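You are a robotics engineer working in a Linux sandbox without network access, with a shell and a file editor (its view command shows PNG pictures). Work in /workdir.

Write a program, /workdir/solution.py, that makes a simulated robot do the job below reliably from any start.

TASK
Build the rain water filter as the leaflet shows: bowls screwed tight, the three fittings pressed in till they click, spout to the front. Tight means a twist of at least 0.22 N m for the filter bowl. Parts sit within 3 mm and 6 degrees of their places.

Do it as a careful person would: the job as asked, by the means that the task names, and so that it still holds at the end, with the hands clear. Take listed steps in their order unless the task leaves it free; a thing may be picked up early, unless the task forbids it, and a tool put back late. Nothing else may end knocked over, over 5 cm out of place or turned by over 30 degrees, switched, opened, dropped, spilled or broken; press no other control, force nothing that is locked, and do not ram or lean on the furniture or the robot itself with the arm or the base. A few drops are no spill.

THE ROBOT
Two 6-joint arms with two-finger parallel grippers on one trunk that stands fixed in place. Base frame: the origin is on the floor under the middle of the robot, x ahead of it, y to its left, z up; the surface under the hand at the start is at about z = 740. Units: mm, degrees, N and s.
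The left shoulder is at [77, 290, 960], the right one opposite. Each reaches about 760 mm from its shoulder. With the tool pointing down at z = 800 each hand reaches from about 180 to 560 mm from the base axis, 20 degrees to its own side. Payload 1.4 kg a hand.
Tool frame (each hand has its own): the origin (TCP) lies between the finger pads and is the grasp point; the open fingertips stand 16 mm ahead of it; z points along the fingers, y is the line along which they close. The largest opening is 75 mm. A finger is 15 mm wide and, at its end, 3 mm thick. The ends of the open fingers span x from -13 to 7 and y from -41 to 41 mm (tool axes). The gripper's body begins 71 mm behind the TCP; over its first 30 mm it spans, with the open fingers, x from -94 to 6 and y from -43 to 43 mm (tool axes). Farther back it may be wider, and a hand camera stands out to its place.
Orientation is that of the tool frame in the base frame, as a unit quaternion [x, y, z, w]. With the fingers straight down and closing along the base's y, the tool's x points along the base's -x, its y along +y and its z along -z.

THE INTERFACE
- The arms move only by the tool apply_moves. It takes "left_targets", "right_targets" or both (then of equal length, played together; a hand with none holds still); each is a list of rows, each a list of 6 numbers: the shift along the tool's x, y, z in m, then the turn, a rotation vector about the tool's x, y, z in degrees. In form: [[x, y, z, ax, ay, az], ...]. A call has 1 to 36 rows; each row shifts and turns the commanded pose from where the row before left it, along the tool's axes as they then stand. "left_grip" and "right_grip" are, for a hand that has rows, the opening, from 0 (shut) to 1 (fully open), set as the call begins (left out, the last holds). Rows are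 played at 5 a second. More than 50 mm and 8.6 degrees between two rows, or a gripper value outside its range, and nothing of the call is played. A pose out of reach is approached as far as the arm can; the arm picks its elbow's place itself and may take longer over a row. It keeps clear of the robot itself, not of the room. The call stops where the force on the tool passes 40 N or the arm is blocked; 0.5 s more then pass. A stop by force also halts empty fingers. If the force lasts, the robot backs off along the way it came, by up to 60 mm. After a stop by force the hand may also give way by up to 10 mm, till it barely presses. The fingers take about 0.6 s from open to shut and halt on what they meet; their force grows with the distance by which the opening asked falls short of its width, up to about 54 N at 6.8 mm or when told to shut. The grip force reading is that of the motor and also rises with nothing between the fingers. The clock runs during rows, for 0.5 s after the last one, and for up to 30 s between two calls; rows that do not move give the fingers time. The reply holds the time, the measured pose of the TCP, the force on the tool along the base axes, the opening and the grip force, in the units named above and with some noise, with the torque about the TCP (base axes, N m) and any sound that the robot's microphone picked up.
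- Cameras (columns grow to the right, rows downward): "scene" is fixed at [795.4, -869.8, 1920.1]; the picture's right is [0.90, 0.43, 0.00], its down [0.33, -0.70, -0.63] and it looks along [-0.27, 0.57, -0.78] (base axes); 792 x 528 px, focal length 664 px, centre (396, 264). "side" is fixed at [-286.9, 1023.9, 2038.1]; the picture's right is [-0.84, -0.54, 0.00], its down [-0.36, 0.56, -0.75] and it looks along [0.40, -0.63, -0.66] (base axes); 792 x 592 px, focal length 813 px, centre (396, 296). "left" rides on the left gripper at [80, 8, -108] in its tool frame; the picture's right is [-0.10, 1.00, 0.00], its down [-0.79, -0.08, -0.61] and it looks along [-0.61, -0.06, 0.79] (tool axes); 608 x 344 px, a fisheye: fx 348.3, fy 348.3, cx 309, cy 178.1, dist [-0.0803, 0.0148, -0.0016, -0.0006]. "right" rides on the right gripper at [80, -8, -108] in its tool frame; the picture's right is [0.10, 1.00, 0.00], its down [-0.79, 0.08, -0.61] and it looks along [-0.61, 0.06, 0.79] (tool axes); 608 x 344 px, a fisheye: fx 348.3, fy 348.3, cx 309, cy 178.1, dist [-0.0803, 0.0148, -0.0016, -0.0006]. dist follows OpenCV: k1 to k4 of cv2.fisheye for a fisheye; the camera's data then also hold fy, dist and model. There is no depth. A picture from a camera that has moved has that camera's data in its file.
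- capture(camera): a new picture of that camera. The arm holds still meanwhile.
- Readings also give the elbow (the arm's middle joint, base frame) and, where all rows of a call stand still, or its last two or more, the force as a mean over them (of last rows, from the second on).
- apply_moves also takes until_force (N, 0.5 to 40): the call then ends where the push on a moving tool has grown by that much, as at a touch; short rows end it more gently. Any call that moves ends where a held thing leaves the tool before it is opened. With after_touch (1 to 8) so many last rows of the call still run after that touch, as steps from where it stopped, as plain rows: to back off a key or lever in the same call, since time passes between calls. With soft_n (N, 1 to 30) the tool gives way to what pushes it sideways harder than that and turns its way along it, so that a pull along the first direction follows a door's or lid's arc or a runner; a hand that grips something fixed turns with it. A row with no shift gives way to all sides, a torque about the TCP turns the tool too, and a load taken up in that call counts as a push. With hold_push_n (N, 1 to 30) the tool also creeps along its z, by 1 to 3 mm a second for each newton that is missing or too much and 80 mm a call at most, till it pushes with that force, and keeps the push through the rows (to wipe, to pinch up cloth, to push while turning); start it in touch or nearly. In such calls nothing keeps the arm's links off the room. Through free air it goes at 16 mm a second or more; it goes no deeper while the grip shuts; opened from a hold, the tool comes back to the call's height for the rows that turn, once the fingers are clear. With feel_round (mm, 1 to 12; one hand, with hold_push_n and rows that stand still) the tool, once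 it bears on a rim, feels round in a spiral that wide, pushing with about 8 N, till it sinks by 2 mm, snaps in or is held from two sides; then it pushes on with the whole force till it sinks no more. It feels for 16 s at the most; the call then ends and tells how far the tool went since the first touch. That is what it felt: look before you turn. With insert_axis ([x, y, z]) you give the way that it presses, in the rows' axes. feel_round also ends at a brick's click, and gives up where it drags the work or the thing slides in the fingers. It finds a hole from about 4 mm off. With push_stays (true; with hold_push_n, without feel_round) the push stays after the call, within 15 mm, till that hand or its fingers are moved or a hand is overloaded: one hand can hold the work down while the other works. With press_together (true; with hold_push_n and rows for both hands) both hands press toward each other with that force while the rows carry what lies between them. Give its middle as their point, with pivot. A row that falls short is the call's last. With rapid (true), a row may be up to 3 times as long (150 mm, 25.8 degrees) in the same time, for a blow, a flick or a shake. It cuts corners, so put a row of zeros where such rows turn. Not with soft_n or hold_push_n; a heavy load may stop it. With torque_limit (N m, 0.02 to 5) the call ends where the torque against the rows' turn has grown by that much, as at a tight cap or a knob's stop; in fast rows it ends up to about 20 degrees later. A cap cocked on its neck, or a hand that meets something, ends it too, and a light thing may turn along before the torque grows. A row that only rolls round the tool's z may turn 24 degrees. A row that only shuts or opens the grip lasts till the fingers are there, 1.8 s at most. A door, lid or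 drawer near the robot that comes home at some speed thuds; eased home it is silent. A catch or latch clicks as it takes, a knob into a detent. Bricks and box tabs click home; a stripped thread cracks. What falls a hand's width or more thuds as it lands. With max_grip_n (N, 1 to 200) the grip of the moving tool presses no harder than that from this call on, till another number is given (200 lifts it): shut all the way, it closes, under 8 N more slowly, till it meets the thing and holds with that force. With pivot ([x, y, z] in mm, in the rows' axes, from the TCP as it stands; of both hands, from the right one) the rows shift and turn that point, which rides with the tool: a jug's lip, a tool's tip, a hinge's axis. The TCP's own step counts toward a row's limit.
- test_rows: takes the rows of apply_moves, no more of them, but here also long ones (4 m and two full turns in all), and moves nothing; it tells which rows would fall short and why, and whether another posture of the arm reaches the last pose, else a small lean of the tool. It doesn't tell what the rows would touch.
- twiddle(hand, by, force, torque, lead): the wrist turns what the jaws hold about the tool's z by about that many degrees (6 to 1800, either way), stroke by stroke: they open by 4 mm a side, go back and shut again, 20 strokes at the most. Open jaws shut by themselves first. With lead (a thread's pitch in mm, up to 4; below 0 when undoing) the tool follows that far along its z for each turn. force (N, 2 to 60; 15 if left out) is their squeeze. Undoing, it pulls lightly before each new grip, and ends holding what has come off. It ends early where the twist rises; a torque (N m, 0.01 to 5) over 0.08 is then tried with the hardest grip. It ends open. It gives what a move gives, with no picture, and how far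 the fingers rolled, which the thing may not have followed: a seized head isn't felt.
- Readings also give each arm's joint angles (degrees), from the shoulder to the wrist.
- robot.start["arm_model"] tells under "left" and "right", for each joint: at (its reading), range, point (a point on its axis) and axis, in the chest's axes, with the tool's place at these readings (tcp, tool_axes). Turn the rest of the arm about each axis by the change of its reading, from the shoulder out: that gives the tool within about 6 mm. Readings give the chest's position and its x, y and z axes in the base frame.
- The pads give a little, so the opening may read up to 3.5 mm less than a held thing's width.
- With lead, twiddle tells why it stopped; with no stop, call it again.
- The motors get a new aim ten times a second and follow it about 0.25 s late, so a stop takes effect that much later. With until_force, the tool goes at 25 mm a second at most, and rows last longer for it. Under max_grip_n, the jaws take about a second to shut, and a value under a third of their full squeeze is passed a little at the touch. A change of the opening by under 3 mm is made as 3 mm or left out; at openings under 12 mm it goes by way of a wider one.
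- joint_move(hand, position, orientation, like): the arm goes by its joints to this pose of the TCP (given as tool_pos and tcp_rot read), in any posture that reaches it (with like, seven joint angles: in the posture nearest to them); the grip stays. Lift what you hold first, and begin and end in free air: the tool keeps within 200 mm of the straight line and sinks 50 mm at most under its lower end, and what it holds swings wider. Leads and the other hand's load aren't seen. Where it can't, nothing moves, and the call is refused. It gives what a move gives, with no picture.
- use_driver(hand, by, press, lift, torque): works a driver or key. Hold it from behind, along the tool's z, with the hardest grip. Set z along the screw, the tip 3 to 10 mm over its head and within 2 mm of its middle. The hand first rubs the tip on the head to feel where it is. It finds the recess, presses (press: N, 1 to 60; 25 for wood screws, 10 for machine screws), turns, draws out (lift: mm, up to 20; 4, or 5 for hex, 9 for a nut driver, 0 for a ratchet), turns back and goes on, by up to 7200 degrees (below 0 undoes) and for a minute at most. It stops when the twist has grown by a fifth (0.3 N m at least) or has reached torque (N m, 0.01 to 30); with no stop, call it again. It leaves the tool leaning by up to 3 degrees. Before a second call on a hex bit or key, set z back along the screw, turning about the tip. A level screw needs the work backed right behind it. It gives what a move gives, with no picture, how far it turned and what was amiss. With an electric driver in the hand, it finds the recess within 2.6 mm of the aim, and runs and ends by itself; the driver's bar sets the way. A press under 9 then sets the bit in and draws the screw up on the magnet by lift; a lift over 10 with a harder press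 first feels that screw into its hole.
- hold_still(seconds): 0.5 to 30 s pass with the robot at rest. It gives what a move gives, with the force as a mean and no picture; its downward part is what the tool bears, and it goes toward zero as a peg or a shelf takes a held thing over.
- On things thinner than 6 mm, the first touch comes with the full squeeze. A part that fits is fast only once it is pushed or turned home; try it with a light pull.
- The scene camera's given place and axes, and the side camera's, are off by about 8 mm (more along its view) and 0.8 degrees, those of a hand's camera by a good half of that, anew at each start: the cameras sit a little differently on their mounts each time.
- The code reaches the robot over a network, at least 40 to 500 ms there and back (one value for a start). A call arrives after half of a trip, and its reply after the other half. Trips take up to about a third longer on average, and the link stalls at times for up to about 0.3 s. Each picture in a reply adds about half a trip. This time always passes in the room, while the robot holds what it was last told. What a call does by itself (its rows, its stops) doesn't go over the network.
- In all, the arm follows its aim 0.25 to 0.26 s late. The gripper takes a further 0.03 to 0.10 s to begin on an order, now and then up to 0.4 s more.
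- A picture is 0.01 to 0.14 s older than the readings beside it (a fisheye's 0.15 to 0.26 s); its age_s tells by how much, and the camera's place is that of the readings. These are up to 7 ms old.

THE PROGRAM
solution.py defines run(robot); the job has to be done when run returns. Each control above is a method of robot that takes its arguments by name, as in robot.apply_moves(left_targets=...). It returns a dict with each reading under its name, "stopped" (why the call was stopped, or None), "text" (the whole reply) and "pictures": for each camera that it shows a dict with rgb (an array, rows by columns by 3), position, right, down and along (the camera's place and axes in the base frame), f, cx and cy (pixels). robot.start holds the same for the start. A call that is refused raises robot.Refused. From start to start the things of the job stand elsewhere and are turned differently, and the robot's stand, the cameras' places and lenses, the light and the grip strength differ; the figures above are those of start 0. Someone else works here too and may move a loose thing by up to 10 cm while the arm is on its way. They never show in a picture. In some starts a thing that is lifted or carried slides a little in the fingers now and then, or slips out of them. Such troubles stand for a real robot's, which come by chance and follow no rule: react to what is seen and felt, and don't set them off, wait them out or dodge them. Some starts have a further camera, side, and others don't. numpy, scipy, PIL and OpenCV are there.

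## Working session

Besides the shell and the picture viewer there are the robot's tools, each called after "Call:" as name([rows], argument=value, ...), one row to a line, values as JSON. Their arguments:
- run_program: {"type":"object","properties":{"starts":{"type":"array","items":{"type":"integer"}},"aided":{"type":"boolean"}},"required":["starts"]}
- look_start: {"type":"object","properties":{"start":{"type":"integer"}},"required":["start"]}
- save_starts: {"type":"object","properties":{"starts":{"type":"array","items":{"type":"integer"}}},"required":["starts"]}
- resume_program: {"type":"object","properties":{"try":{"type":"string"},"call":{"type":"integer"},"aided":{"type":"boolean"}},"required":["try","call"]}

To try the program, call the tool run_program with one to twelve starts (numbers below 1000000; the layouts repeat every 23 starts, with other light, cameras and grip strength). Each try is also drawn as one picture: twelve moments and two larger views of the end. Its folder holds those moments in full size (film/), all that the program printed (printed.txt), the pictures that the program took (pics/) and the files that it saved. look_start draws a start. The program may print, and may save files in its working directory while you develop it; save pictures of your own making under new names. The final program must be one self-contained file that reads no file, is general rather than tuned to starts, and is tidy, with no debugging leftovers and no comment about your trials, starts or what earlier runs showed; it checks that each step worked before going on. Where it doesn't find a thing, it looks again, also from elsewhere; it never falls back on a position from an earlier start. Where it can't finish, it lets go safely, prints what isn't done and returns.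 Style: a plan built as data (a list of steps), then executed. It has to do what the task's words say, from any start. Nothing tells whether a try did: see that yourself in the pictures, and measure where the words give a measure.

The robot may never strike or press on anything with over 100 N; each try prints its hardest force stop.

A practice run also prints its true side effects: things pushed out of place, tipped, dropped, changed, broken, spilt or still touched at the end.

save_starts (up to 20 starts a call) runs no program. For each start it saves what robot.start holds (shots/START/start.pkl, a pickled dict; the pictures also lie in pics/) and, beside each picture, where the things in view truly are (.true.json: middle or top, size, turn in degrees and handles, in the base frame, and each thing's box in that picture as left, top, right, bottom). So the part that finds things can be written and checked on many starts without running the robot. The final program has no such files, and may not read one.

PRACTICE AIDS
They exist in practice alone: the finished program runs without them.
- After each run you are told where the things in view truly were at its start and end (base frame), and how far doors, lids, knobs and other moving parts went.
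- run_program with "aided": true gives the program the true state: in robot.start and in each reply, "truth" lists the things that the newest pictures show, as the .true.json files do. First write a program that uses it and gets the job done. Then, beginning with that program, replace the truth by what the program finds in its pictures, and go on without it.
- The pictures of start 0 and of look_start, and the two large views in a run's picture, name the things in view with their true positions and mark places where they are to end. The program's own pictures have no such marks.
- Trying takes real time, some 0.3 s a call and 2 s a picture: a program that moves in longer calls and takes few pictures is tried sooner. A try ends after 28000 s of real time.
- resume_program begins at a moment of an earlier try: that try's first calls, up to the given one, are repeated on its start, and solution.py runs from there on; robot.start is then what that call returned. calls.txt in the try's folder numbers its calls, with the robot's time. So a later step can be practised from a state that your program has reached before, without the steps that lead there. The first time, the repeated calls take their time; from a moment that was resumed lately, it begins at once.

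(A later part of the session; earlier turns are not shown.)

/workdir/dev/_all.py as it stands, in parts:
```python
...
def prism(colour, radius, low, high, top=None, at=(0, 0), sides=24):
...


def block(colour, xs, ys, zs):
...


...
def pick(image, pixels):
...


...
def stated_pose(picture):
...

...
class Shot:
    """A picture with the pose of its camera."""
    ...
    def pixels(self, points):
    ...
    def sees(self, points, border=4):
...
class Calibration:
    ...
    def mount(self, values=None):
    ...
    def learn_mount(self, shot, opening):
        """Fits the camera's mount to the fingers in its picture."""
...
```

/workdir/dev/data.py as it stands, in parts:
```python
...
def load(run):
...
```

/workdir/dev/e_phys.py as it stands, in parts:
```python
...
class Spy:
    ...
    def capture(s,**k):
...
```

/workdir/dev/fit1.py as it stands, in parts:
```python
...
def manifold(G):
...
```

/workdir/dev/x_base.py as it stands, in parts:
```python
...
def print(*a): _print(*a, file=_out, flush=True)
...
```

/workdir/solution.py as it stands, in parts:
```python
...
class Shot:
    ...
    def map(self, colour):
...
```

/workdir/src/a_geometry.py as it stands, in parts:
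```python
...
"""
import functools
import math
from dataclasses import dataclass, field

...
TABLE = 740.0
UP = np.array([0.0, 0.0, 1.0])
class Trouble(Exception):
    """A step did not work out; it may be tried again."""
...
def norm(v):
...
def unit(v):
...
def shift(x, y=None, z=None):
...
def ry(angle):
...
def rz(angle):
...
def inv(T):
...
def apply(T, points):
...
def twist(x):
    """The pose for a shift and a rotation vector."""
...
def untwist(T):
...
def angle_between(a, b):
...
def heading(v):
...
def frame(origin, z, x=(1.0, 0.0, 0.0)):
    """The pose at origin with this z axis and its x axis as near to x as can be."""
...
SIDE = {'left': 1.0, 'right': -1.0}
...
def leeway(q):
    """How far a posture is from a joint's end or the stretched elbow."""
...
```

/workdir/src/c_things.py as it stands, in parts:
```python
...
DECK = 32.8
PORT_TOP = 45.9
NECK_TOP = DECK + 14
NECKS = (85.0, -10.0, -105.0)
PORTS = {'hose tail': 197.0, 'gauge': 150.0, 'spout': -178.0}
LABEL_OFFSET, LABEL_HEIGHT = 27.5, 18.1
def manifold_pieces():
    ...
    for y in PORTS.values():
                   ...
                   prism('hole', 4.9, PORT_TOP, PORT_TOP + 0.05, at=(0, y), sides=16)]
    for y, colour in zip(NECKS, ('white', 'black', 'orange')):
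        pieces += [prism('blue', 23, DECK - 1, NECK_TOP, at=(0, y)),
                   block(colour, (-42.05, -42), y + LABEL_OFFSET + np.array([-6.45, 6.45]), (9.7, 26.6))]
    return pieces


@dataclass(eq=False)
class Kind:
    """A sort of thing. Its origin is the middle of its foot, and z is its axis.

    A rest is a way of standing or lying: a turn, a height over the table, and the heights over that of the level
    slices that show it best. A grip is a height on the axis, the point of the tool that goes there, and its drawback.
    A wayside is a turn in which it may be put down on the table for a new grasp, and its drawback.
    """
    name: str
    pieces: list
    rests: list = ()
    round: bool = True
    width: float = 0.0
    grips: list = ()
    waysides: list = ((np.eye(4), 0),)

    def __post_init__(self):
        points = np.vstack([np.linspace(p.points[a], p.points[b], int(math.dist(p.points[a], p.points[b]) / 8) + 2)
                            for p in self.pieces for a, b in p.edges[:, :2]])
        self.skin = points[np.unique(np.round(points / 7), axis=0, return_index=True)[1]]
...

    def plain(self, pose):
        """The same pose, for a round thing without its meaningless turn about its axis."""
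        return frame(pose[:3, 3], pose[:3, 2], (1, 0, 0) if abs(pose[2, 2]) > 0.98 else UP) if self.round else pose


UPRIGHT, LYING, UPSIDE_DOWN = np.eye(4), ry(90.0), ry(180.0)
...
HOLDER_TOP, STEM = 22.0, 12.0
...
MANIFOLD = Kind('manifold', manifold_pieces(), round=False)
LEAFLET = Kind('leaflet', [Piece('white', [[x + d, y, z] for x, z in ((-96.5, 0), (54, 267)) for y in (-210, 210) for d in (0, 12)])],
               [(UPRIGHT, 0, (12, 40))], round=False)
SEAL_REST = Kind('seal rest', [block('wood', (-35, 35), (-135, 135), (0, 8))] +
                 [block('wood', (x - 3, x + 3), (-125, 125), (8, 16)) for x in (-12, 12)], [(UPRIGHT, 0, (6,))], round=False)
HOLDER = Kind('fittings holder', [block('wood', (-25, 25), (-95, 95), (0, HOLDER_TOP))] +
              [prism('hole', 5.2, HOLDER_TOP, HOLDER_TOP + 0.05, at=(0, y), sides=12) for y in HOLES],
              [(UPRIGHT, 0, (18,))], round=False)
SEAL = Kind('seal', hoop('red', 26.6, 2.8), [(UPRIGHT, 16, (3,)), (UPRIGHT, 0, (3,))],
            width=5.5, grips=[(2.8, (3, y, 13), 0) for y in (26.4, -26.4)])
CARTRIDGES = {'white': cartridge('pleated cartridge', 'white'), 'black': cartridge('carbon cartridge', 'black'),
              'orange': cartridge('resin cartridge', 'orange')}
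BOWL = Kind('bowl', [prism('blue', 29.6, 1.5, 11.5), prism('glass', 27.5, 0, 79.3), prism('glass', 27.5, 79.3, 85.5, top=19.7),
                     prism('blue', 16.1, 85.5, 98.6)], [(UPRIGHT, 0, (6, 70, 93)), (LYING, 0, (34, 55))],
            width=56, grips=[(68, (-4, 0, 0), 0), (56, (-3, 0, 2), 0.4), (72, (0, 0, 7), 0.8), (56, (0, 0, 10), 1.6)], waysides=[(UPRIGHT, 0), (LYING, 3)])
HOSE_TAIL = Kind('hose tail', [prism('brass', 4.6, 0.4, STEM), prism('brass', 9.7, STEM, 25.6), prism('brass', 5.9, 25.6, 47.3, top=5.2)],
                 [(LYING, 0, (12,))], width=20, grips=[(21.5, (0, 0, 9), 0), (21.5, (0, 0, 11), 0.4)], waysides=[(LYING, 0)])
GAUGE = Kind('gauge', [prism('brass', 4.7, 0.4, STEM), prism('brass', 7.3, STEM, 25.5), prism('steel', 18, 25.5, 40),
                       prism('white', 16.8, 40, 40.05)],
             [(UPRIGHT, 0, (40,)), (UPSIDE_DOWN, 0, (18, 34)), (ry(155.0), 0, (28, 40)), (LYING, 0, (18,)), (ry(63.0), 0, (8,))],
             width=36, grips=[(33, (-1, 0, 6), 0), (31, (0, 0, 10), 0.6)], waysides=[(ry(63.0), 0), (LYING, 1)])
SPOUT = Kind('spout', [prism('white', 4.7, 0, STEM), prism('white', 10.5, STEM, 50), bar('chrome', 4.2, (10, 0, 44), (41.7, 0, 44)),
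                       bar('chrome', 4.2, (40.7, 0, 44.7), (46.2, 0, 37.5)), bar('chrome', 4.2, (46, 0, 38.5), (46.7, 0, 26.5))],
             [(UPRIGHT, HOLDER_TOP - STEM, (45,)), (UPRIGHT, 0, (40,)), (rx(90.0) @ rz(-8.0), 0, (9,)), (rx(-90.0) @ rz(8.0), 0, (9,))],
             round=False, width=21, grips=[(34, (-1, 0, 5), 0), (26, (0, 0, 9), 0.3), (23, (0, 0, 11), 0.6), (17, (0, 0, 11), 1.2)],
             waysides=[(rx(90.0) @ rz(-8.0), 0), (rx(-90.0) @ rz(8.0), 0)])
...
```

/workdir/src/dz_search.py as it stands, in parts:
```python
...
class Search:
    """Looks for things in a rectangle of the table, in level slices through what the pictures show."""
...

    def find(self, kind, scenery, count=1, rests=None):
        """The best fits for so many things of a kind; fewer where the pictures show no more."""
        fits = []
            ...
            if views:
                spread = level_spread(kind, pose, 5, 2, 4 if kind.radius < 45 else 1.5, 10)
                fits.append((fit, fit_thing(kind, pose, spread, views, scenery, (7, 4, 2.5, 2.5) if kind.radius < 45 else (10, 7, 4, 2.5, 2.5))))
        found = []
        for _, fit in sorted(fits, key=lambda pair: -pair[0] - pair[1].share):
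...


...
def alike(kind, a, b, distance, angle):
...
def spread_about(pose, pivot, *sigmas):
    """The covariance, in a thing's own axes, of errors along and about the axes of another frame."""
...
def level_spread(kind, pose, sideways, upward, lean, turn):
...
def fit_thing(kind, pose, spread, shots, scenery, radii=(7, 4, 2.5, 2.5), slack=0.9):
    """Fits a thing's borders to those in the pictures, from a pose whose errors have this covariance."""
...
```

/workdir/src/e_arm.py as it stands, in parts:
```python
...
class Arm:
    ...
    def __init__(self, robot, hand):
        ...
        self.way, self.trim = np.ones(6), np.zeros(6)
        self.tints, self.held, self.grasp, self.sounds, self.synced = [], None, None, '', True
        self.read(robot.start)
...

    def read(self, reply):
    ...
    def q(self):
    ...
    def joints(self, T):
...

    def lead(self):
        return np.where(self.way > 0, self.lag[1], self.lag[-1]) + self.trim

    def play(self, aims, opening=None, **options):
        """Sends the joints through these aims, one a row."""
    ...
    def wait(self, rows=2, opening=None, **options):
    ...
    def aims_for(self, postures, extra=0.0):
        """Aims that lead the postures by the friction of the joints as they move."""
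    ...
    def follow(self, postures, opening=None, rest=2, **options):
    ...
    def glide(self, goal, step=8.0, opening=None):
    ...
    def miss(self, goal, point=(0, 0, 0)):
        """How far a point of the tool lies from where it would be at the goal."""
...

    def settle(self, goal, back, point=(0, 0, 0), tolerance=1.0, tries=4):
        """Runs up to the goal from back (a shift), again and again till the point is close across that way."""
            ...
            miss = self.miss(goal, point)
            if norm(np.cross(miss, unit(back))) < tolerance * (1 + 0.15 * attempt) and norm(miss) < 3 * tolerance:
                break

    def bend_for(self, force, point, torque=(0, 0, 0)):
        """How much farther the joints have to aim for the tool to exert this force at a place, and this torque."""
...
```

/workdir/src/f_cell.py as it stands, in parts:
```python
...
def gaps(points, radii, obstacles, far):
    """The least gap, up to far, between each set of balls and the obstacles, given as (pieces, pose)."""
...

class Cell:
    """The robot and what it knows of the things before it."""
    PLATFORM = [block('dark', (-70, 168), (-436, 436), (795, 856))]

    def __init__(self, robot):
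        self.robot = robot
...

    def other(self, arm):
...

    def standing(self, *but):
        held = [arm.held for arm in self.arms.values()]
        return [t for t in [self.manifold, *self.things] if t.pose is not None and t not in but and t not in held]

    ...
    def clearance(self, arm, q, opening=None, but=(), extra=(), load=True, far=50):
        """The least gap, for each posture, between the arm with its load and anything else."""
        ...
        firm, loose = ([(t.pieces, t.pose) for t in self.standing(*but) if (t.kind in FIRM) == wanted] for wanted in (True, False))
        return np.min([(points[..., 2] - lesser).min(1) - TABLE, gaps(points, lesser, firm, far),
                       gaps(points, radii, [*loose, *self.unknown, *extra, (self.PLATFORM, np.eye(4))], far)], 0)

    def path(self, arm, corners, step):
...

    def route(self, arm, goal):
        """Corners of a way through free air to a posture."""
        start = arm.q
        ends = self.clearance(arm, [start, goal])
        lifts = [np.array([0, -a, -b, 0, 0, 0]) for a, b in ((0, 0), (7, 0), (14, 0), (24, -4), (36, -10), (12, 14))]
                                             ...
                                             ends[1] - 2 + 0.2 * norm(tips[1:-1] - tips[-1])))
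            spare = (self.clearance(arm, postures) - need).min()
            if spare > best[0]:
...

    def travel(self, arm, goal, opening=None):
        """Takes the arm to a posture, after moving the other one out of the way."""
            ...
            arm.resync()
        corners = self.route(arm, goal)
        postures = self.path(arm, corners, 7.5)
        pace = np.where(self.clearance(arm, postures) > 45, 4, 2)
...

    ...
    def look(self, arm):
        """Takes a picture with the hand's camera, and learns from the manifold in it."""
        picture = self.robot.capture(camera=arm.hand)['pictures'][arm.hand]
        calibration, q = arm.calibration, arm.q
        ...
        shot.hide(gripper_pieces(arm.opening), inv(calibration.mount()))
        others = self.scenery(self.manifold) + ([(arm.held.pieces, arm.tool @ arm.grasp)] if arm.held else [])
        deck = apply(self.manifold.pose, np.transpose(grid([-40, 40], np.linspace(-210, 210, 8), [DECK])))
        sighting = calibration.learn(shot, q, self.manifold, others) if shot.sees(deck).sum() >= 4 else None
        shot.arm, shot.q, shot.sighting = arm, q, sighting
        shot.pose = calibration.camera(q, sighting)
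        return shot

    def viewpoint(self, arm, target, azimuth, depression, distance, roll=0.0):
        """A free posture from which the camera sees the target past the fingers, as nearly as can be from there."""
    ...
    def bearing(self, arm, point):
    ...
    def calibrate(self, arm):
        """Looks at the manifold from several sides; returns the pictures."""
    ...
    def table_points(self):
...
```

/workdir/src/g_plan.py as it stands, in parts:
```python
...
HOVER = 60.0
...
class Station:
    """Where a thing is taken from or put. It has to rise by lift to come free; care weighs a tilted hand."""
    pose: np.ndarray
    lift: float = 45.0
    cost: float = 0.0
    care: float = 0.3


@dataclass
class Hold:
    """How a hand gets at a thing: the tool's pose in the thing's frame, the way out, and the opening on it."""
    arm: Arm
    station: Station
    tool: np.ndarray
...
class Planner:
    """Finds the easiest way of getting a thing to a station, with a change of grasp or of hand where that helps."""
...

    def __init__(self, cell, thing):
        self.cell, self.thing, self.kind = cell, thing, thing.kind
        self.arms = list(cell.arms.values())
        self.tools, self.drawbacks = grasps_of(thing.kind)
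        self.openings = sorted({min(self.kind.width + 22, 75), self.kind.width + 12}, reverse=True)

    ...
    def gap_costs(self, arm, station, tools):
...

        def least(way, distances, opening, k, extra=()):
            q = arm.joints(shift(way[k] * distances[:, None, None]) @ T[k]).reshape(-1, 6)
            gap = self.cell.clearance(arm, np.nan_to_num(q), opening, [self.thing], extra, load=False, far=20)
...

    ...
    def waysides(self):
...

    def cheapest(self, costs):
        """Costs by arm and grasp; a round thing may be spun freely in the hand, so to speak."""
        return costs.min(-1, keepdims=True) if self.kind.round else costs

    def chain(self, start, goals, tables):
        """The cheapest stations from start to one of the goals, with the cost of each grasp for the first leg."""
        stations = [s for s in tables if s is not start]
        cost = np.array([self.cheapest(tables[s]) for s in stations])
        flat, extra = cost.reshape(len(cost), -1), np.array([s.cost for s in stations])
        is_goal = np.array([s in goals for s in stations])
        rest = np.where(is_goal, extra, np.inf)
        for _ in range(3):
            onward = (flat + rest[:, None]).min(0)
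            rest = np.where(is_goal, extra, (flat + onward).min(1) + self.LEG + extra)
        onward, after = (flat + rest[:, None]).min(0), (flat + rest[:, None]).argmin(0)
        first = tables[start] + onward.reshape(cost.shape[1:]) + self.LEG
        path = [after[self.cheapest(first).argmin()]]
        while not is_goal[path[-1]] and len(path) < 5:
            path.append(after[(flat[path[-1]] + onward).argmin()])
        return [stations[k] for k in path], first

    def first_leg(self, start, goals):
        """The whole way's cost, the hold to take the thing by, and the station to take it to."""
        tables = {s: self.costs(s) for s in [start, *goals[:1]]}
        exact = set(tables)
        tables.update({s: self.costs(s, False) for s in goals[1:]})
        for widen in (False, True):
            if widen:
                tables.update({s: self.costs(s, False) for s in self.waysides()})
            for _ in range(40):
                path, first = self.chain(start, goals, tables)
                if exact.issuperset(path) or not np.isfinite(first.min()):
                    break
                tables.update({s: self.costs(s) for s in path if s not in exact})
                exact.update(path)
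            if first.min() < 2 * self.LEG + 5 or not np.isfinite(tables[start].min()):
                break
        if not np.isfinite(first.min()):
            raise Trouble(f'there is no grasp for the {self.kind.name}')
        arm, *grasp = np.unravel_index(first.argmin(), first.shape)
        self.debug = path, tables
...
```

```bash
cd /workdir; export OMP_NUM_THREADS=1 OPENBLAS_NUM_THREADS=1
python3 - <<'E'
import re
p='src/g_plan.py';s=open(p).read()
a=s.index("    def cheapest(")
s=s[:a]+'''    def cheapest(self, costs):
        """Costs by arm and grasp; for a round thing, all spins of a grasp are the same grasp."""
        return costs.min(-1, keepdims=True) if self.kind.round else costs

    def chain(self, first, goals, tables, direct):
        """The cheapest stations that lead to one of the goals, and the whole cost for each first grasp."""
        stations = list(tables)
        cost = np.array([self.cheapest(tables[s]) for s in stations])
        flat, extra = cost.reshape(len(cost), -1), np.array([s.cost for s in stations])
        is_goal = np.array([s in goals for s in stations])
        rest = np.where(is_goal, extra, np.inf)
        for _ in range(3):
            rest = np.where(is_goal, extra, (flat + (flat + rest[:, None]).min(0)).min(1) + self.LEG + extra)
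        through = flat + rest[:, None]
        opening = np.where(is_goal[:, None] & (not direct), np.inf, through)
        whole = first + opening.min(0).reshape(cost.shape[1:]) + self.LEG
        path = [opening[:, self.cheapest(whole).argmin()].argmin()]
        while not is_goal[path[-1]] and len(path) < 5:
            path.append(through[:, (flat[path[-1]] + through.min(0)).argmin()].argmin())
        return [stations[k] for k in path], whole

    def first_leg(self, goals, direct=True):
        """The cost of the whole way, the hold to take the thing by, and the station to take it to."""
        start = Station(self.thing.pose, lift=self.thing.sunk + 40, present=True)
        first = self.costs(start)
        tables, exact = {}, set()
        for more in (lambda: goals, self.waysides) if np.isfinite(first.min()) else ():
            tables.update({s: self.costs(s, False) for s in more()})
            for _ in range(40):
                path, whole = self.chain(first, goals, tables, direct)
                if exact.issuperset(path) or np.isinf(whole.min()):
                    break
                tables.update({s: self.costs(s) for s in path if s not in exact})
                exact.update(path)
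            if whole.min() < 2 * self.LEG + 3:
                break
        if np.isinf(first.min()) or np.isinf(whole.min()):
            return np.inf, None, None
        arm, *grasp = np.unravel_index(whole.argmin(), whole.shape)
        return whole.min(), self.hold(self.arms[arm], start, self.tools[tuple(grasp)]), path[0]

    def landing(self, arm, stations):
        """The best hold at one of the stations for the thing as it lies in the hand, if there is any."""
        tools = rz(np.arange(0, 360, 7.5) if self.kind.round else np.zeros(1)) @ inv(arm.grasp)
        options = [(self.costs(s, False, [arm], tools).min() + s.cost, s) for s in stations]
        best = (np.inf, None, None)
        for least, station in sorted(options, key=lambda option: option[0]):
            if least < best[0]:
                costs = self.costs(station, True, [arm], tools)[0] + station.cost
                best = min(best, (costs.min(), station, tools[costs.argmin()]), key=lambda option: option[0])
        return self.hold(arm, *best[1:]) if best[1] else None

    def turning_hold(self, pose, angle):
        """A hold for working on the thing in its seat, and how much of a turn by the angle it allows."""
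        turns = np.linspace(0, np.clip(angle, -120, 120), int(min(abs(angle), 119) / 20) + 2)
        stations = [Station(pose @ rz(a), lift=0, care=2) for a in turns]
        costs = np.maximum.accumulate([self.costs(s) for s in stations])[1:]
        costs += 3 * (len(costs) / np.arange(1, len(turns)) - 1)[:, None, None, None]
        if np.isinf(costs.min()):
            raise Trouble(f'there is no grasp for the {self.kind.name} in its seat')
        k, arm, *grasp = np.unravel_index(costs.argmin(), costs.shape)
        holds = [self.hold(self.arms[arm], s, self.tools[tuple(grasp)]) for s in stations[:k + 2]]
        holds[0].opening = min(hold.opening for hold in holds)
        return holds[0], turns[k + 1]
'''
s=s.replace('''    """Where a thing is taken from or put. It has to rise by lift to come free; care weighs a tilted hand."""
    pose: np.ndarray
    lift: float = 45.0
    cost: float = 0.0
    care: float = 0.3
''','''    """Where a thing is taken from or put.

    It is clear of everything at lift above the pose, and goes into a hole over the last entry of that. Care weighs
    a tilted hand. Parts that are yet to be mounted do not stand in the way of the station where it is at present.
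    """
    pose: np.ndarray
    lift: float = 40.0
    entry: float = 0.0
    cost: float = 0.0
    care: float = 0.3
    present: bool = False
''')
s=s.replace('''    def __init__(self, cell, thing):
        self.cell, self.thing, self.kind = cell, thing, thing.kind
''','''    def __init__(self, cell, thing, to_come=()):
        self.cell, self.thing, self.kind, self.to_come = cell, thing, thing.kind, list(to_come)
''')
s=s.replace('''        def least(way, distances, opening, k, extra=()):
''','''        def least(way, distances, opening, k, itself=()):
            extra = [*itself, *([] if station.present else self.to_come)]
''')
s=s.replace("self.openings = sorted({min(self.kind.width + 22, 75), self.kind.width + 12}, reverse=True)","self.openings = (min(self.kind.width + 22, 75), self.kind.width + 12)")
open(p,'w').write(s)

p='src/c_things.py';s=open(p).read()
s=s.replace('''    def plain(self, pose):
        """The same pose, for a round thing without its meaningless turn about its axis."""
        return frame(pose[:3, 3], pose[:3, 2], (1, 0, 0) if abs(pose[2, 2]) > 0.98 else UP) if self.round else pose
''','''    def tidy(self, pose):
        """The pose with its axis as in a rest, if it is close to one; a round thing is spun to a level y axis."""
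        axis, middle = pose[:3, 2], apply(pose, self.middle)
        off = min((angle_between(turned[:3, 2], UP) - angle_between(axis, UP) for turned, _, _ in self.rests), key=abs)
        if abs(off) < 5 and (self.round or abs(axis[2]) < 0.5):
            pose = shift(middle) @ twist(np.r_[0, 0, 0, off * unit(np.cross(UP, axis))]) @ shift(-middle) @ pose
        return frame(pose[:3, 3], pose[:3, 2], pose[:3, 0] if abs(pose[2, 2]) > 0.999 else UP) if self.round else pose
''')
s=s.replace('''    for y, colour in zip(NECKS, ('white', 'black', 'orange')):
        pieces += [prism('blue', 23, DECK - 1, NECK_TOP, at=(0, y)),
                   block(colour, (-42.05, -42), y + LABEL_OFFSET + np.array([-6.45, 6.45]), (9.7, 26.6))]
    return pieces''','''    return pieces + [prism('blue', 23, DECK - 1, NECK_TOP, at=(0, y)) for y in NECKS]''') if False else s
s=s.replace("(LYING, 0, (34, 55))]","(ry(91.0), 0, (34, 55))]").replace("(56, (0, 0, 10), 1.6)], waysides=[(UPRIGHT, 0), (LYING, 3)])","(56, (0, 0, 10), 1.6)],\n            waysides=[(UPRIGHT, 0), (ry(91.0), 3)])")
s+='''

@dataclass
class Seat:
    """Heights of a part's foot on the manifold: clear of all, at the rim of its hole, let go, loose, and home."""
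    clear: float
    rim: float
    release: float
    loose: float
    home: float


SEATS = {SEAL: Seat(NECK_TOP + 35, NECK_TOP, NECK_TOP, DECK, DECK),
         BOWL: Seat(DECK + 102, NECK_TOP, NECK_TOP, NECK_TOP, NECK_TOP - 9.3),
         **dict.fromkeys(CARTRIDGES.values(), Seat(NECK_TOP + 30, NECK_TOP, DECK, DECK, DECK)),
         **dict.fromkeys((HOSE_TAIL, GAUGE, SPOUT), Seat(PORT_TOP + 25, PORT_TOP, PORT_TOP - 9, PORT_TOP - 9, PORT_TOP - STEM))}
'''
open(p,'w').write(s)

p='src/f_cell.py';s=open(p).read()
a=s.index("@dataclass(eq=False)\nclass Thing");b=s.index("class Cell")
s=s[:a]+'''@dataclass(eq=False)
class Thing:
    """A thing on the table; seat is its place along the manifold once it is there, lost that it has to be looked for."""
    kind: Kind
    pose: np.ndarray
    seat: float = None
    fast: bool = False
    lost: bool = False

    @property
    def pieces(self):
        return self.kind.pieces

    @property
    def middle(self):
        return apply(self.pose, self.kind.middle)


'''+s[b:]
s=s.replace("if t.pose is not None and t not in but and t not in held]","if t and not t.lost and t not in but and t not in held]")
s=s.replace('''        return np.min([(points[..., 2] - lesser).min(1) - TABLE, gaps(points, lesser, firm, far),
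                       gaps(points, radii, [*loose, *self.unknown, *extra, (self.PLATFORM, np.eye(4))], far)], 0)
''','''        loose += [(self.HAUNT, shift(*t.middle[:2], TABLE)) for t in self.things if t.lost]
        loose += [*self.unknown, *extra, (self.PLATFORM, arm.calibration.foot(values))]
        return np.min([(points[..., 2] - lesser).min(1) - TABLE, gaps(points, lesser, firm, far), gaps(points, radii, loose, far)], 0)
''')
s=s.replace("(795, 856))]\n","(795, 856))]\n    HAUNT = [prism('dark', 140, 0, 95, sides=12)]\n")
s=s.replace('''        corners = self.route(arm, goal)
''','''        if opening is not None and opening < arm.opening:
            arm.wait(1, opening)
        corners = self.route(arm, goal, opening)
''').replace("def route(self, arm, goal):","def route(self, arm, goal, opening):").replace("ends = self.clearance(arm, [start, goal])","ends = self.clearance(arm, [start, goal], opening)").replace("spare = (self.clearance(arm, postures) - need).min()","spare = (self.clearance(arm, postures, opening) - need).min()")
s=s.replace('''        shot.arm, shot.q, shot.sighting = arm, q, sighting
        shot.pose = calibration.camera(q, sighting)
''','''        shot.arm, shot.q, shot.sighting = arm, q, sighting
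        shot.pose = calibration.camera(q, sighting)
        shot.bias = calibration.camera(q) @ inv(shot.pose)
''')
s=s.replace("others = self.scenery(self.manifold) + ([(arm.held.pieces, arm.tool @ arm.grasp)] if arm.held else [])","others = self.scenery(self.manifold) + arm.load()")
open(p,'w').write(s)

p='src/e_arm.py';s=open(p).read()
s=s.replace('''    def lead(self):''','''    def load(self):
        return [(self.held.pieces, self.tool @ self.grasp)] if self.held else []

    def lead(self):''')
s=s.replace("def settle(self, goal, back, point=(0, 0, 0), tolerance=1.0, tries=4):","def settle(self, goal, back, point=(0, 0, 0), tolerance=1.0, along=3.0, tries=4):")
s=s.replace("if norm(np.cross(miss, unit(back))) < tolerance * (1 + 0.15 * attempt) and norm(miss) < 3 * tolerance:","if max(norm(np.cross(miss, unit(back))) / tolerance, abs(miss @ unit(back)) / along) < 1 + 0.15 * attempt:")
s+='''
    def push(self, force, point, q):
        """Pushes straight down at a point of the tool, which is held up near the posture q."""
        self.play([q + np.sign(force) * self.lead() + self.bend_for(-force * UP, apply(self.tool, point))] * 3)

    def relax(self):
        self.trim = np.zeros(6)
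        self.play([self.q + 0.5 * self.lead()] * 2)
'''
open(p,'w').write(s)

p='src/dz_search.py';s=open(p).read()
s=s.replace('''                spread = level_spread(kind, pose, 5, 2, 4 if kind.radius < 45 else 1.5, 10)
                fits.append((fit, fit_thing(kind, pose, spread, views, scenery, (7, 4, 2.5, 2.5) if kind.radius < 45 else (10, 7, 4, 2.5, 2.5))))
''','''                radii, tilt = ((7, 4, 2.5, 2.5), lean) if kind.radius < 70 else ((10, 7, 4, 2.5, 2.5), 1.5)
                fits.append((fit, fit_thing(kind, pose, level_spread(kind, pose, 5, 2, tilt, 10), views, scenery, radii)))
''').replace("def find(self, kind, scenery, count=1, rests=None):","def find(self, kind, scenery, count=1, rests=None, lean=3.0):")
open(p,'w').write(s)
E
cat > src/h_work.py <<'E'


# ---------------------------------------------------------------- keeping track of the things

INVENTORY = [(LEAFLET, 1), (BOWL, 3), *[(kind, 1) for kind in CARTRIDGES.values()], (SEAL_REST, 1), (HOLDER, 1),
             (SEAL, 3), (HOSE_TAIL, 1), (GAUGE, 1), (SPOUT, 1)]


class Watcher:
    """Finds the things, notices when one is no longer where it was, and finds it again."""

    def __init__(self, cell):
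        self.cell = cell

    def find_manifold(self):
        cell = self.cell
        shots = [Shot(picture, stated_pose(picture), []) for picture in cell.robot.start['pictures'].values()]
        cell.unknown = [([block('dark', (200, 900), (-800, 800), (TABLE, TABLE + 110))], np.eye(4))]
        for arm, swing in itertools.product(cell.arms.values(), (25, 0, 45)):
            pose = find_manifold(shots)
            if pose is not None:
                cell.manifold = Thing(MANIFOLD, pose)
                cell.unknown = [([block('dark', (-300, 300), (-700, 700), (0, 100)),
                                  block('dark', (105, 400), (-320, 250), (0, 290))], pose)]
                return
            cell.travel(arm, np.array([swing, 0, 85, 65, 90, 0.0]))
            pictures = [cell.robot.capture(camera=name)['pictures'][name] for name in (arm.hand, 'scene')]
            shots = [Shot(picture, stated_pose(picture), []) for picture in pictures] + shots[:4]
        raise Trouble('the manifold is nowhere to be seen')

    def sweep(self, calibrate=False):
        """Pictures of the whole table."""
        cell, shots = self.cell, []
        points = cell.table_points()
        wanted = np.full(len(points), 2)
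        for arm in cell.arms.values():
            new = cell.calibrate(arm) if calibrate else self.views(apply(cell.manifold.pose, (0, 0, DECK)), 400, 1, arm)
            for shot in new[:3:2]:
                wanted -= shot.sees(points, 22) & (norm(points - shot.pose[:3, 3]) < 520)
            shots += new + list(cell.sweep(arm, points, wanted, new[0]))
        for shot in shots:
            shot.pose = shot.arm.calibration.camera(shot.q, shot.sighting)
        return shots

    def whole_table(self, shots):
        centre = self.cell.manifold.pose[:2, 3]
        return Search(shots, centre - (330, 640), centre + (390, 640))

    def survey(self):
        """Finds everything; returns the cartridge that the label of each neck asks for."""
        cell = self.cell
        self.find_manifold()
        for arm in cell.arms.values():
            arm.calibration.learn_mount(Shot(cell.robot.start['pictures'][arm.hand], None, arm.tints), arm.opening)
        shots = self.sweep(calibrate=True)
        labels = self.read_labels(shots)
        for _ in range(3):
            search, missing = self.whole_table(shots), []
            for kind, count in INVENTORY:
                count -= sum(thing.kind is kind for thing in cell.things)
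                fits = search.find(kind, cell.scenery(), count) if count else []
                cell.things += [Thing(kind, kind.tidy(fit.pose)) for fit in fits]
                missing += [kind] * (count - len(fits))
            if not missing:
                break
            shots = self.sweep()
        if any(kind in SEATS for kind in missing):
            raise Trouble('not found: ' + ', '.join(kind.name for kind in missing))
        cell.unknown = [(cell.unknown[0][0][1:], cell.manifold.pose)] if LEAFLET in missing else []
        return labels

    def read_labels(self, shots):
        points = apply(self.cell.manifold.pose, [(-42, y + LABEL_OFFSET, LABEL_HEIGHT) for y in NECKS])
        seen = np.array([shot.sees(points) & (shot.pose[2, 3] - TABLE < 1.5 * (points[:, 0] - shot.pose[0, 3])) for shot in shots])
        shares = {colour: (np.array([pick(shot.map(colour), shot.pixels(points)) for shot in shots]) * seen).sum(0) / (seen.sum(0) + 1)
                  for colour in CARTRIDGES}
        order = max(itertools.permutations(CARTRIDGES), key=lambda order: sum(shares[c][k] for k, c in enumerate(order)))
        return {y: CARTRIDGES[colour] for y, colour in zip(NECKS, order)}

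    def look(self, arm, *but):
        """Takes a picture, and marks as lost what it should show but does not."""
        shot = self.cell.look(arm)
        camera = inv(shot.pose)
        for thing in self.cell.standing(self.cell.manifold, *but):
            distance = norm(apply(camera, thing.middle))
            if thing.seat is None and distance < 380 and shot.sees(apply(thing.pose, thing.kind.skin)).mean() > 0.75:
                scenery = self.cell.scenery(thing) + arm.load()
                fit = fit_thing(thing.kind, thing.pose, level_spread(thing.kind, thing.pose, 3, 2, 1, 3), [shot], scenery, (5, 2.5))
                thing.lost = fit.expected > 25 and fit.share < 0.17
        return shot

    def views(self, point, distance, count, arm=None, start=0):
        """Pictures of a place from different sides, by the given arm or else by the nearer one."""
        cell, shots, used = self.cell, [], []
        arms = sorted(cell.arms.values(), key=lambda a: (a is not arm, -SIDE[a.hand] * point[1]))
        sides = np.roll([(-40, 40), (35, 50), (0, 75), (0, 25), (-70, 55), (70, 35)], -start, 0)
        for arm, (turn, depression) in itertools.product(arms, sides):
            if len(shots) < count:
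                posture = cell.viewpoint(arm, point, cell.bearing(arm, point) + turn, depression, distance)
                if posture is not None and all(np.abs(posture - q).max() > 10 for q in used):
                    cell.travel(arm, posture)
                    shots.append(cell.look(arm))
                    used.append(posture)
        if not shots:
            raise Trouble('a place cannot be looked at')
        return shots

    def seek(self, thing):
        """Looks for a lost thing, first round where it was and then everywhere."""
        kind, middle = thing.kind, thing.middle
        near = abs(apply(inv(self.cell.manifold.pose), middle)[0]) < 140 and kind in SEATS
        rests = [*kind.rests, *[(turned, DECK, heights) for turned, on, heights in kind.rests if near and not on]]
        if near and kind in (SEAL, BOWL):
            rests.append((UPRIGHT, NECK_TOP, kind.rests[0][2]))
        shots = []
        for attempt in range(4):
            if attempt < 2:
                shots += self.views(middle, 250 + 80 * attempt, 3, start=3 * attempt)
            search = Search(shots, middle[:2] - 190, middle[:2] + 190) if attempt < 2 else self.whole_table(self.sweep())
            for fit in search.find(kind, self.cell.scenery(), 1, rests, lean=6):
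                pose = kind.tidy(fit.pose)
                if norm(apply(pose, kind.middle) - middle) > 60:
                    thing.pose, thing.lost = pose, False
                    close = self.views(thing.middle, 200, 2)
                    fit = fit_thing(kind, pose, level_spread(kind, pose, 4, 2, 4, 8), close, self.cell.scenery(thing))
                thing.pose, thing.lost = kind.tidy(fit.pose), fit.share < 0.33
                if not thing.lost:
                    return
        raise Trouble(f'the {kind.name} is nowhere to be seen')

    def catch_up(self):
        for thing in self.cell.things:
            if thing.lost:
                self.seek(thing)


# ---------------------------------------------------------------- handling the things

HOPS = [np.zeros(3)] + [apply(rz(angle), (radius, 0, 0)) for radius, angles in
                        ((2.0, (0, 180, 60, 240, 120, 300)), (3.8, (0, 180, 30, 210, 330, 150, 60, 240, 300, 120, 90, 270)))
                        for angle in np.array(angles, float)]


class Builder:
    """Does the steps of the plan."""
    PITCH = 3.0

    def __init__(self, robot):
        self.cell = Cell(robot)
        self.watcher = Watcher(self.cell)
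        self.way_out = {}

    def seat_pose(self, y, height, yaw=180.0):
        return self.cell.manifold.pose @ shift(0, y, height) @ rz(yaw)

    def goals(self, kind, y):
        seat = SEATS[kind]
        return [Station(self.seat_pose(y, seat.release, 180.0 + turn), seat.clear - seat.release, seat.rim - seat.release,
                        abs(turn) / 60, care=1) for turn in ([0] if kind.round else range(-135, 136, 15))]

    def seated(self, kind, y):
        return next((t for t in self.cell.things if t.kind is kind and t.seat == y), None)

    def sits(self, thing, y):
        seat = SEATS[thing.kind]
        x, dy, z = apply(inv(self.seat_pose(y, 0)), thing.pose[:3, 3])
        return (not thing.lost and math.hypot(x, dy) < 3.5 and seat.home - 4 < z < seat.loose + 4.5
                and angle_between(thing.pose[:3, 2], UP) < (6 if thing.kind is SEAL else 10))

    # -- grasping and letting go

    def approach(self, thing, hold, pose):
        """Takes the open hand to the thing's side and returns a picture from there."""
        cell, arm = self.cell, hold.arm
        cell.travel(arm, arm.joints(shift(HOVER * hold.way) @ pose @ hold.tool), hold.opening)
        shot = self.watcher.look(arm, thing)
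        if any(other.lost and norm(other.middle - thing.middle) < 220 for other in cell.things):
            raise Trouble(f'something has moved near the {thing.kind.name}')
        return shot

    def grip(self, kind, hold, goal, force=200):
        arm = hold.arm
        self.way_out[arm] = hold
        arm.settle(goal, 25 * hold.way, tolerance=1.3, along=1.3)
        arm.wait(5, 0, max_grip_n=force)
        if not max(0.3 * kind.width, kind.width - 5.5) < arm.opening < kind.width + 2.5:
            raise Trouble(f'the fingers have not got the {kind.name}')

    def let_go(self, kind, hold):
        arm = hold.arm
        arm.relax()
        arm.wait(3, kind.width + 9)
        arm.held = None
        arm.wait(2, hold.opening)
        arm.glide(shift(HOVER * hold.way) @ arm.tool, 6)
        self.way_out.pop(arm, None)

    def take(self, thing, hold):
        arm, kind = hold.arm, thing.kind
        shots = self.watcher.views(thing.middle, 170, 1, arm) if kind.radius < 45 and kind is not SEAL else []
        shots.append(self.approach(thing, hold, thing.pose))
        fit = fit_thing(kind, thing.pose, level_spread(kind, thing.pose, 2.5, 1.2, 2, 5), shots, self.cell.scenery(thing))
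        thing.lost = fit.share < 0.3 and fit.expected > 15
        if thing.lost:
            raise Trouble(f'the {kind.name} is not where it was')
        pose = shots[-1].bias @ kind.tidy(fit.pose)
        pose = pose @ rz(heading((inv(pose) @ thing.pose)[:3, 0])) if kind.round else pose
        thing.lost, thing.seat = True, None
        self.grip(kind, hold, pose @ hold.tool)
        x, _, z, _, turn, _ = untwist(inv(arm.tool) @ pose @ hold.tool)
        thing.lost, arm.held, arm.grasp = False, thing, twist((x, 0, z, 0, turn, 0)) @ inv(hold.tool)
        arm.width = arm.opening
        arm.glide(shift(0, 0, hold.station.lift) @ arm.tool, 6)
        del self.way_out[arm]

    def check_hand(self, arm):
        """Looks at how the thing lies in the hand; returns the picture."""
        kind = arm.held.kind
        if arm.opening < arm.width - min(4, 0.5 * arm.width):
            raise Trouble(f'the {kind.name} has slipped out of the hand')
        shot = self.watcher.look(arm)
        tool, roll = shot.pose @ inv(arm.calibration.mount()), 5 if kind is SEAL else 1
        pose = tool @ arm.grasp
        still, slid = (fit_thing(kind, pose, spread_about(pose, tool, far, 0.4, far, roll, turn, roll), [shot], self.cell.scenery(),
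                                 radii, slack=0.2) for far, turn, radii in ((1.3, 2, (3, 2, 1.5)), (4, 8, (9, 6, 4, 2.5, 1.5))))
        fit = slid if slid.agreeing > 1.15 * still.agreeing + 5 else still
        if fit.share > 0.25:
            arm.grasp = inv(tool) @ fit.pose
        return shot

    def lower(self, arm, station, goal):
        """Sets the held thing down; where it stands on the rim of its hole, tries beside that spot."""
        foot, heights = arm.grasp[:3, 3], []
        if station.lift > 60:
            arm.settle(shift(0, 0, station.lift - 12) @ goal, 12 * UP, foot, 1.5)
            arm.glide(shift(0, 0, 20) @ goal, 5)

        def attempt(hop):
            at = shift(hop) @ goal
            arm.settle(shift(0, 0, station.entry + 5) @ at, 15 * UP, foot, 0.7 if station.care == 1 else 1.5, 2)
            arm.glide(shift(0, 0, -2) @ at, 2.5)
            if station.entry:
                arm.push(3, foot, arm.q)
            return arm.miss(at, foot)[2]

        for hop in HOPS:
            heights.append(attempt(hop))
            if not station.entry or heights[-1] < max(0.5 * station.entry, min(max(heights), station.entry + 2) - 3.5):
                return
        raise Trouble(f'the {arm.held.kind.name} does not go into its hole')

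    def put(self, arm, *choices):
        """Puts the held thing on the best of the first stations that allow it, else aside; returns the station."""
        thing = arm.held
        planner = Planner(self.cell, thing)
        for _ in range(3):
            hold = next(filter(None, (planner.landing(arm, stations) for stations in choices)), None)
            hold = hold or planner.landing(arm, planner.waysides())
            if not hold:
                raise Trouble(f'there is no place for the {thing.kind.name}')
            tool, grasp = hold.station.pose @ hold.tool, arm.grasp
            self.cell.travel(arm, arm.joints(shift(0, 0, hold.station.lift) @ tool))
            shot = self.check_hand(arm)
            if alike(thing.kind, grasp, arm.grasp, 3, 5):
                break
        self.way_out[arm] = hold
        self.lower(arm, hold.station, shot.bias @ tool @ grasp @ inv(arm.grasp))
        thing.pose = tool @ grasp
        self.let_go(thing.kind, hold)
        return hold.station

    def confirm(self, arm, thing, pose, sideways, upward):
        """Looks whether the thing is near the pose, and looks for it if not."""
        kind, thing.pose = thing.kind, pose
        shot = self.watcher.look(arm, thing)
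        fit = fit_thing(kind, pose, level_spread(kind, pose, sideways, upward, 2, 6), [shot], self.cell.scenery(thing))
        thing.pose, thing.lost = kind.tidy(fit.pose), fit.share < 0.4
        if thing.lost:
            self.watcher.seek(thing)

    def recover(self):
        """Gets the hands free and empty after a step has failed."""
        for arm in self.cell.arms.values():
            hold = self.way_out.pop(arm, None)
            arm.wait(2)
            if arm.held and arm.opening < arm.width - min(4, 0.5 * arm.width):
                arm.held.pose = shift(*arm.tool[:2, 3], TABLE)
                arm.held.lost, arm.held = True, None
            if hold and not arm.held:
                arm.relax()
                arm.wait(3, hold.opening)
            if hold or not arm.synced:
                rise = hold.way * HOVER if hold and not arm.held else UP * (hold.station.lift if hold else 30)
                arm.follow([q for q in arm.joints(shift(np.linspace(0, rise, 10)) @ arm.tool) if leeway(q) > 0])
            if arm.held:
                thing = arm.held
                self.put(arm)
                self.confirm(arm, thing, thing.pose, 3, 1)

    # -- the steps

    def clear(self, kind, y):
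        """Moves a fitting aside while that can be done, if the bowls would bar the way to it."""
        self.watcher.catch_up()
        thing = next(t for t in self.cell.things if t.kind is kind)
        bowls = [(BOWL.pieces, self.seat_pose(neck, SEATS[BOWL].home)) for neck in NECKS]
        planner = Planner(self.cell, thing, bowls)
        now, later = (planner.costs(Station(thing.pose, present=present)).min() for present in (True, False))
        if later > now + 3:
            _, hold, station = planner.first_leg(self.goals(kind, y), direct=False)
            if hold:
                self.take(thing, hold)
                self.put(hold.arm, [station])
                self.confirm(hold.arm, thing, thing.pose, 3, 1)

    def place(self, kind, y):
        """Brings a part of the kind to its seat."""
        goals = self.goals(kind, y)
        for _ in range(5):
            self.watcher.catch_up()
            for thing in self.cell.things:
                if thing.kind is kind and thing.seat in (None, y):
                    thing.seat = y if self.sits(thing, y) else None
            if self.seated(kind, y):
                return
            spare = [t for t in self.cell.things if t.kind is kind and t.seat is None]
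            spare = [t for t in spare if norm(t.middle[:2] - goals[0].pose[:2, 3]) < 55] or spare
            legs = [(*Planner(self.cell, thing).first_leg(goals), thing) for thing in spare]
            _, hold, station, thing = min(legs, key=lambda leg: leg[0])
            if not hold:
                raise Trouble(f'there is no grasp for the {kind.name}')
            self.take(thing, hold)
            station = self.put(hold.arm, [station], goals)
            if station in goals:
                self.confirm(hold.arm, thing, shift(0, 0, SEATS[kind].loose - SEATS[kind].release) @ thing.pose, 0.8, 2)
            else:
                self.confirm(hold.arm, thing, thing.pose, 3, 1)
        raise Trouble(f'the {kind.name} does not sit in its place')

    def swing(self, arm, goal, start, end, force=0.0):
        """Turns the hand about a seat's axis; goal gives the tool's pose for an angle."""
        angles = np.linspace(start, end, int(abs(end - start) / 6) + 2)[1:]
        extra = arm.bend_for(-force * UP, arm.tool[:3, 3])
        aims = arm.aims_for(arm.joints(np.array([goal(a) for a in angles])), extra)
        arm.play(aims + aims[-1:] * 2)
        return abs(arm.torque[2])

    def screw(self, kind, y):
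        """Turns a bowl down its thread and tightens it."""
        thing, seat = self.seated(kind, y), SEATS[kind]
        hold, stroke = Planner(self.cell, thing).turning_hold(self.seat_pose(y, seat.home), -360)
        arm, pose = hold.arm, self.seat_pose(y, thing.pose[2, 3] - TABLE)
        bias, turned = self.approach(thing, hold, pose).bias, 0.0

        def goal(angle):
            height = max(pose[2, 3] - TABLE - self.PITCH * turned / 360, seat.home)
            return bias @ self.seat_pose(y, height) @ rz(angle) @ hold.tool

        thing.lost, twist_felt = True, 0.0
        self.grip(kind, hold, goal(0), 30)
        while twist_felt < 0.45 and turned < 1700:
            angles = np.linspace(0, stroke, int(abs(stroke) / 35) + 2)
            for start, end in zip(angles, angles[1:]):
                twist_felt, turned = self.swing(arm, goal, start, end, 2.5), turned + start - end
                if twist_felt > 0.45:
                    break
            arm.relax()
            arm.wait(3, hold.opening)
            self.swing(arm, goal, end, 0)
            arm.wait(5, 0, max_grip_n=30 if twist_felt < 0.45 else 200)
        for angle in np.arange(0, max(stroke, -30), -1.5):
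            twist_felt = self.swing(arm, goal, angle, angle - 1.5)
            if twist_felt > 0.8:
                break
        self.let_go(kind, hold)
        thing.lost = False
        self.confirm(arm, thing, self.seat_pose(y, seat.home), 0.8, 3)
        if twist_felt < 0.55 or not self.sits(thing, y) or thing.pose[2, 3] > TABLE + seat.home + 4:
            raise Trouble('the bowl is not screwed home')

    def press(self, kind, y):
        """Turns a fitting the right way round in its port and presses it in."""
        thing, seat = self.seated(kind, y), SEATS[kind]
        for _ in range(5):
            yaw = 180.0 if kind.round else heading((inv(self.cell.manifold.pose) @ thing.pose)[:3, 0])
            pose = self.seat_pose(y, thing.pose[2, 3] - TABLE, yaw)
            wanted = (90 - yaw) % 360 - 270
            hold, turn = Planner(self.cell, thing).turning_hold(pose, wanted)
            arm = hold.arm
            bias = self.approach(thing, hold, pose).bias
            thing.lost = True
            self.grip(kind, hold, bias @ pose @ hold.tool)
            arm.sounds = ''
            if not kind.round:
                self.swing(arm, lambda angle: bias @ pose @ rz(angle) @ hold.tool, 0, turn, 1.5)
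            if abs(turn - wanted) < 1:
                thing.fast = self.click(arm, inv(hold.tool)[:3, 3])
            self.let_go(kind, hold)
            thing.lost = False
            self.confirm(arm, thing, self.seat_pose(y, seat.home if thing.fast else seat.loose, yaw + turn), 0.8, 2)
            if thing.fast:
                return
            if not self.sits(thing, y):
                break
        raise Trouble(f'the {kind.name} has not clicked home')

    def click(self, arm, foot):
        """Presses harder and harder till the fitting in the hand clicks."""
        for force in (6, 12, 17, 23, 30):
            try:
                arm.push(force, foot, arm.q)
            except Trouble:
                arm.wait(2)
            if 'snap' in arm.sounds or 'click' in arm.sounds:
                return True
        return False


# ---------------------------------------------------------------- the plan

@dataclass
class Step:
    words: str
    kind: Kind
    y: float
    actions: tuple


def make_plan(cell, labels):
    """The leaflet's stages in their order; within a stage the steps' order is free."""
    def necks(*kinds):
        side = np.mean([apply(inv(cell.manifold.pose), t.middle)[1] for t in cell.things if t.kind in kinds])
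        return sorted(NECKS, key=lambda y: -abs(y - side))

    fittings = [(kind, PORTS[kind.name]) for kind in (HOSE_TAIL, GAUGE, SPOUT)]
    return [[Step(f'the {kind.name} laid within reach', kind, y, ('clear',)) for kind, y in fittings],
            [Step(f'the seal on neck {NECKS.index(y) + 1}', SEAL, y, ('place',)) for y in necks(SEAL)],
            [Step(f'the {labels[y].name} in its neck', labels[y], y, ('place',)) for y in necks(*labels.values())],
            [Step(f'the bowl screwed on neck {NECKS.index(y) + 1}', BOWL, y, ('place', 'screw')) for y in necks(BOWL)],
            [Step(f'the {kind.name} pressed in', kind, y, ('place', 'press')) for kind, y in fittings]]


def attempt(*actions):
    """Runs actions till one fails; tells whether none did."""
    try:
        for action in actions:
            action()
    except Trouble as trouble:
        print(f'Trouble: {trouble}.')
        return False
    return True


def execute(builder, plan):
    """Does the plan's stages as far as that goes; returns the steps that are left."""
    for k, stage in enumerate(plan):
        waiting = list(stage)
        for step in [step for _ in range(2) for step in stage for _ in range(3)]:
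            if step in waiting:
                if attempt(*[functools.partial(getattr(builder, action), step.kind, step.y) for action in step.actions]):
                    waiting.remove(step)
                elif not any(attempt(builder.recover) for _ in range(3)):
                    break
        if waiting:
            return waiting + [step for later in plan[k + 1:] for step in later]
    return []


def run(robot):
    builder = Builder(robot)
    try:
        left = execute(builder, make_plan(builder.cell, builder.watcher.survey()))
        print('Not done: ' + '; '.join(step.words for step in left) + '.' if left else 'The filter is built.')
    except Trouble as trouble:
        print(f'Nothing is done: {trouble}.')
    for arm in builder.cell.arms.values():
        attempt(functools.partial(builder.cell.park, arm))
E
sed -i 's/^import functools$/import functools\nimport itertools/; s/^from dataclasses import dataclass, field/from dataclasses import dataclass/' src/a_geometry.py
sed -i 's/lift=self.thing.sunk + 40, present=True/lift=self.lift(), present=True/' src/g_plan.py
python3 - <<'E'
p='/workdir/src/g_plan.py';s=open(p).read()
s=s.replace('''    def first_leg(self''','''    def lift(self):
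        """How far the thing has to rise from where it is."""
        x, y, z = apply(inv(self.cell.manifold.pose), self.thing.pose[:3, 3])
        return max(SEATS[self.kind].clear - z, 40) if abs(x) < 42 and abs(y) < 215 and z > DECK - 5 else 40

    def first_leg(self''')
open(p,'w').write(s)
p='/workdir/src/e_arm.py';s=open(p).read()
s=s.replace("self.tints, self.held, self.grasp, self.sounds, self.synced = [], None, None, '', True","self.tints, self.sounds, self.synced = [], '', True\n        self.held, self.grasp, self.width = None, None, 0.0")
open(p,'w').write(s)
E
cat src/*.py > /tmp/all.py; python3 -m pyflakes /tmp/all.py 2>&1 | head; wc -l /tmp/all.py
```

```text
python3.13: No module named pyflakes
2034 /tmp/all.py
```

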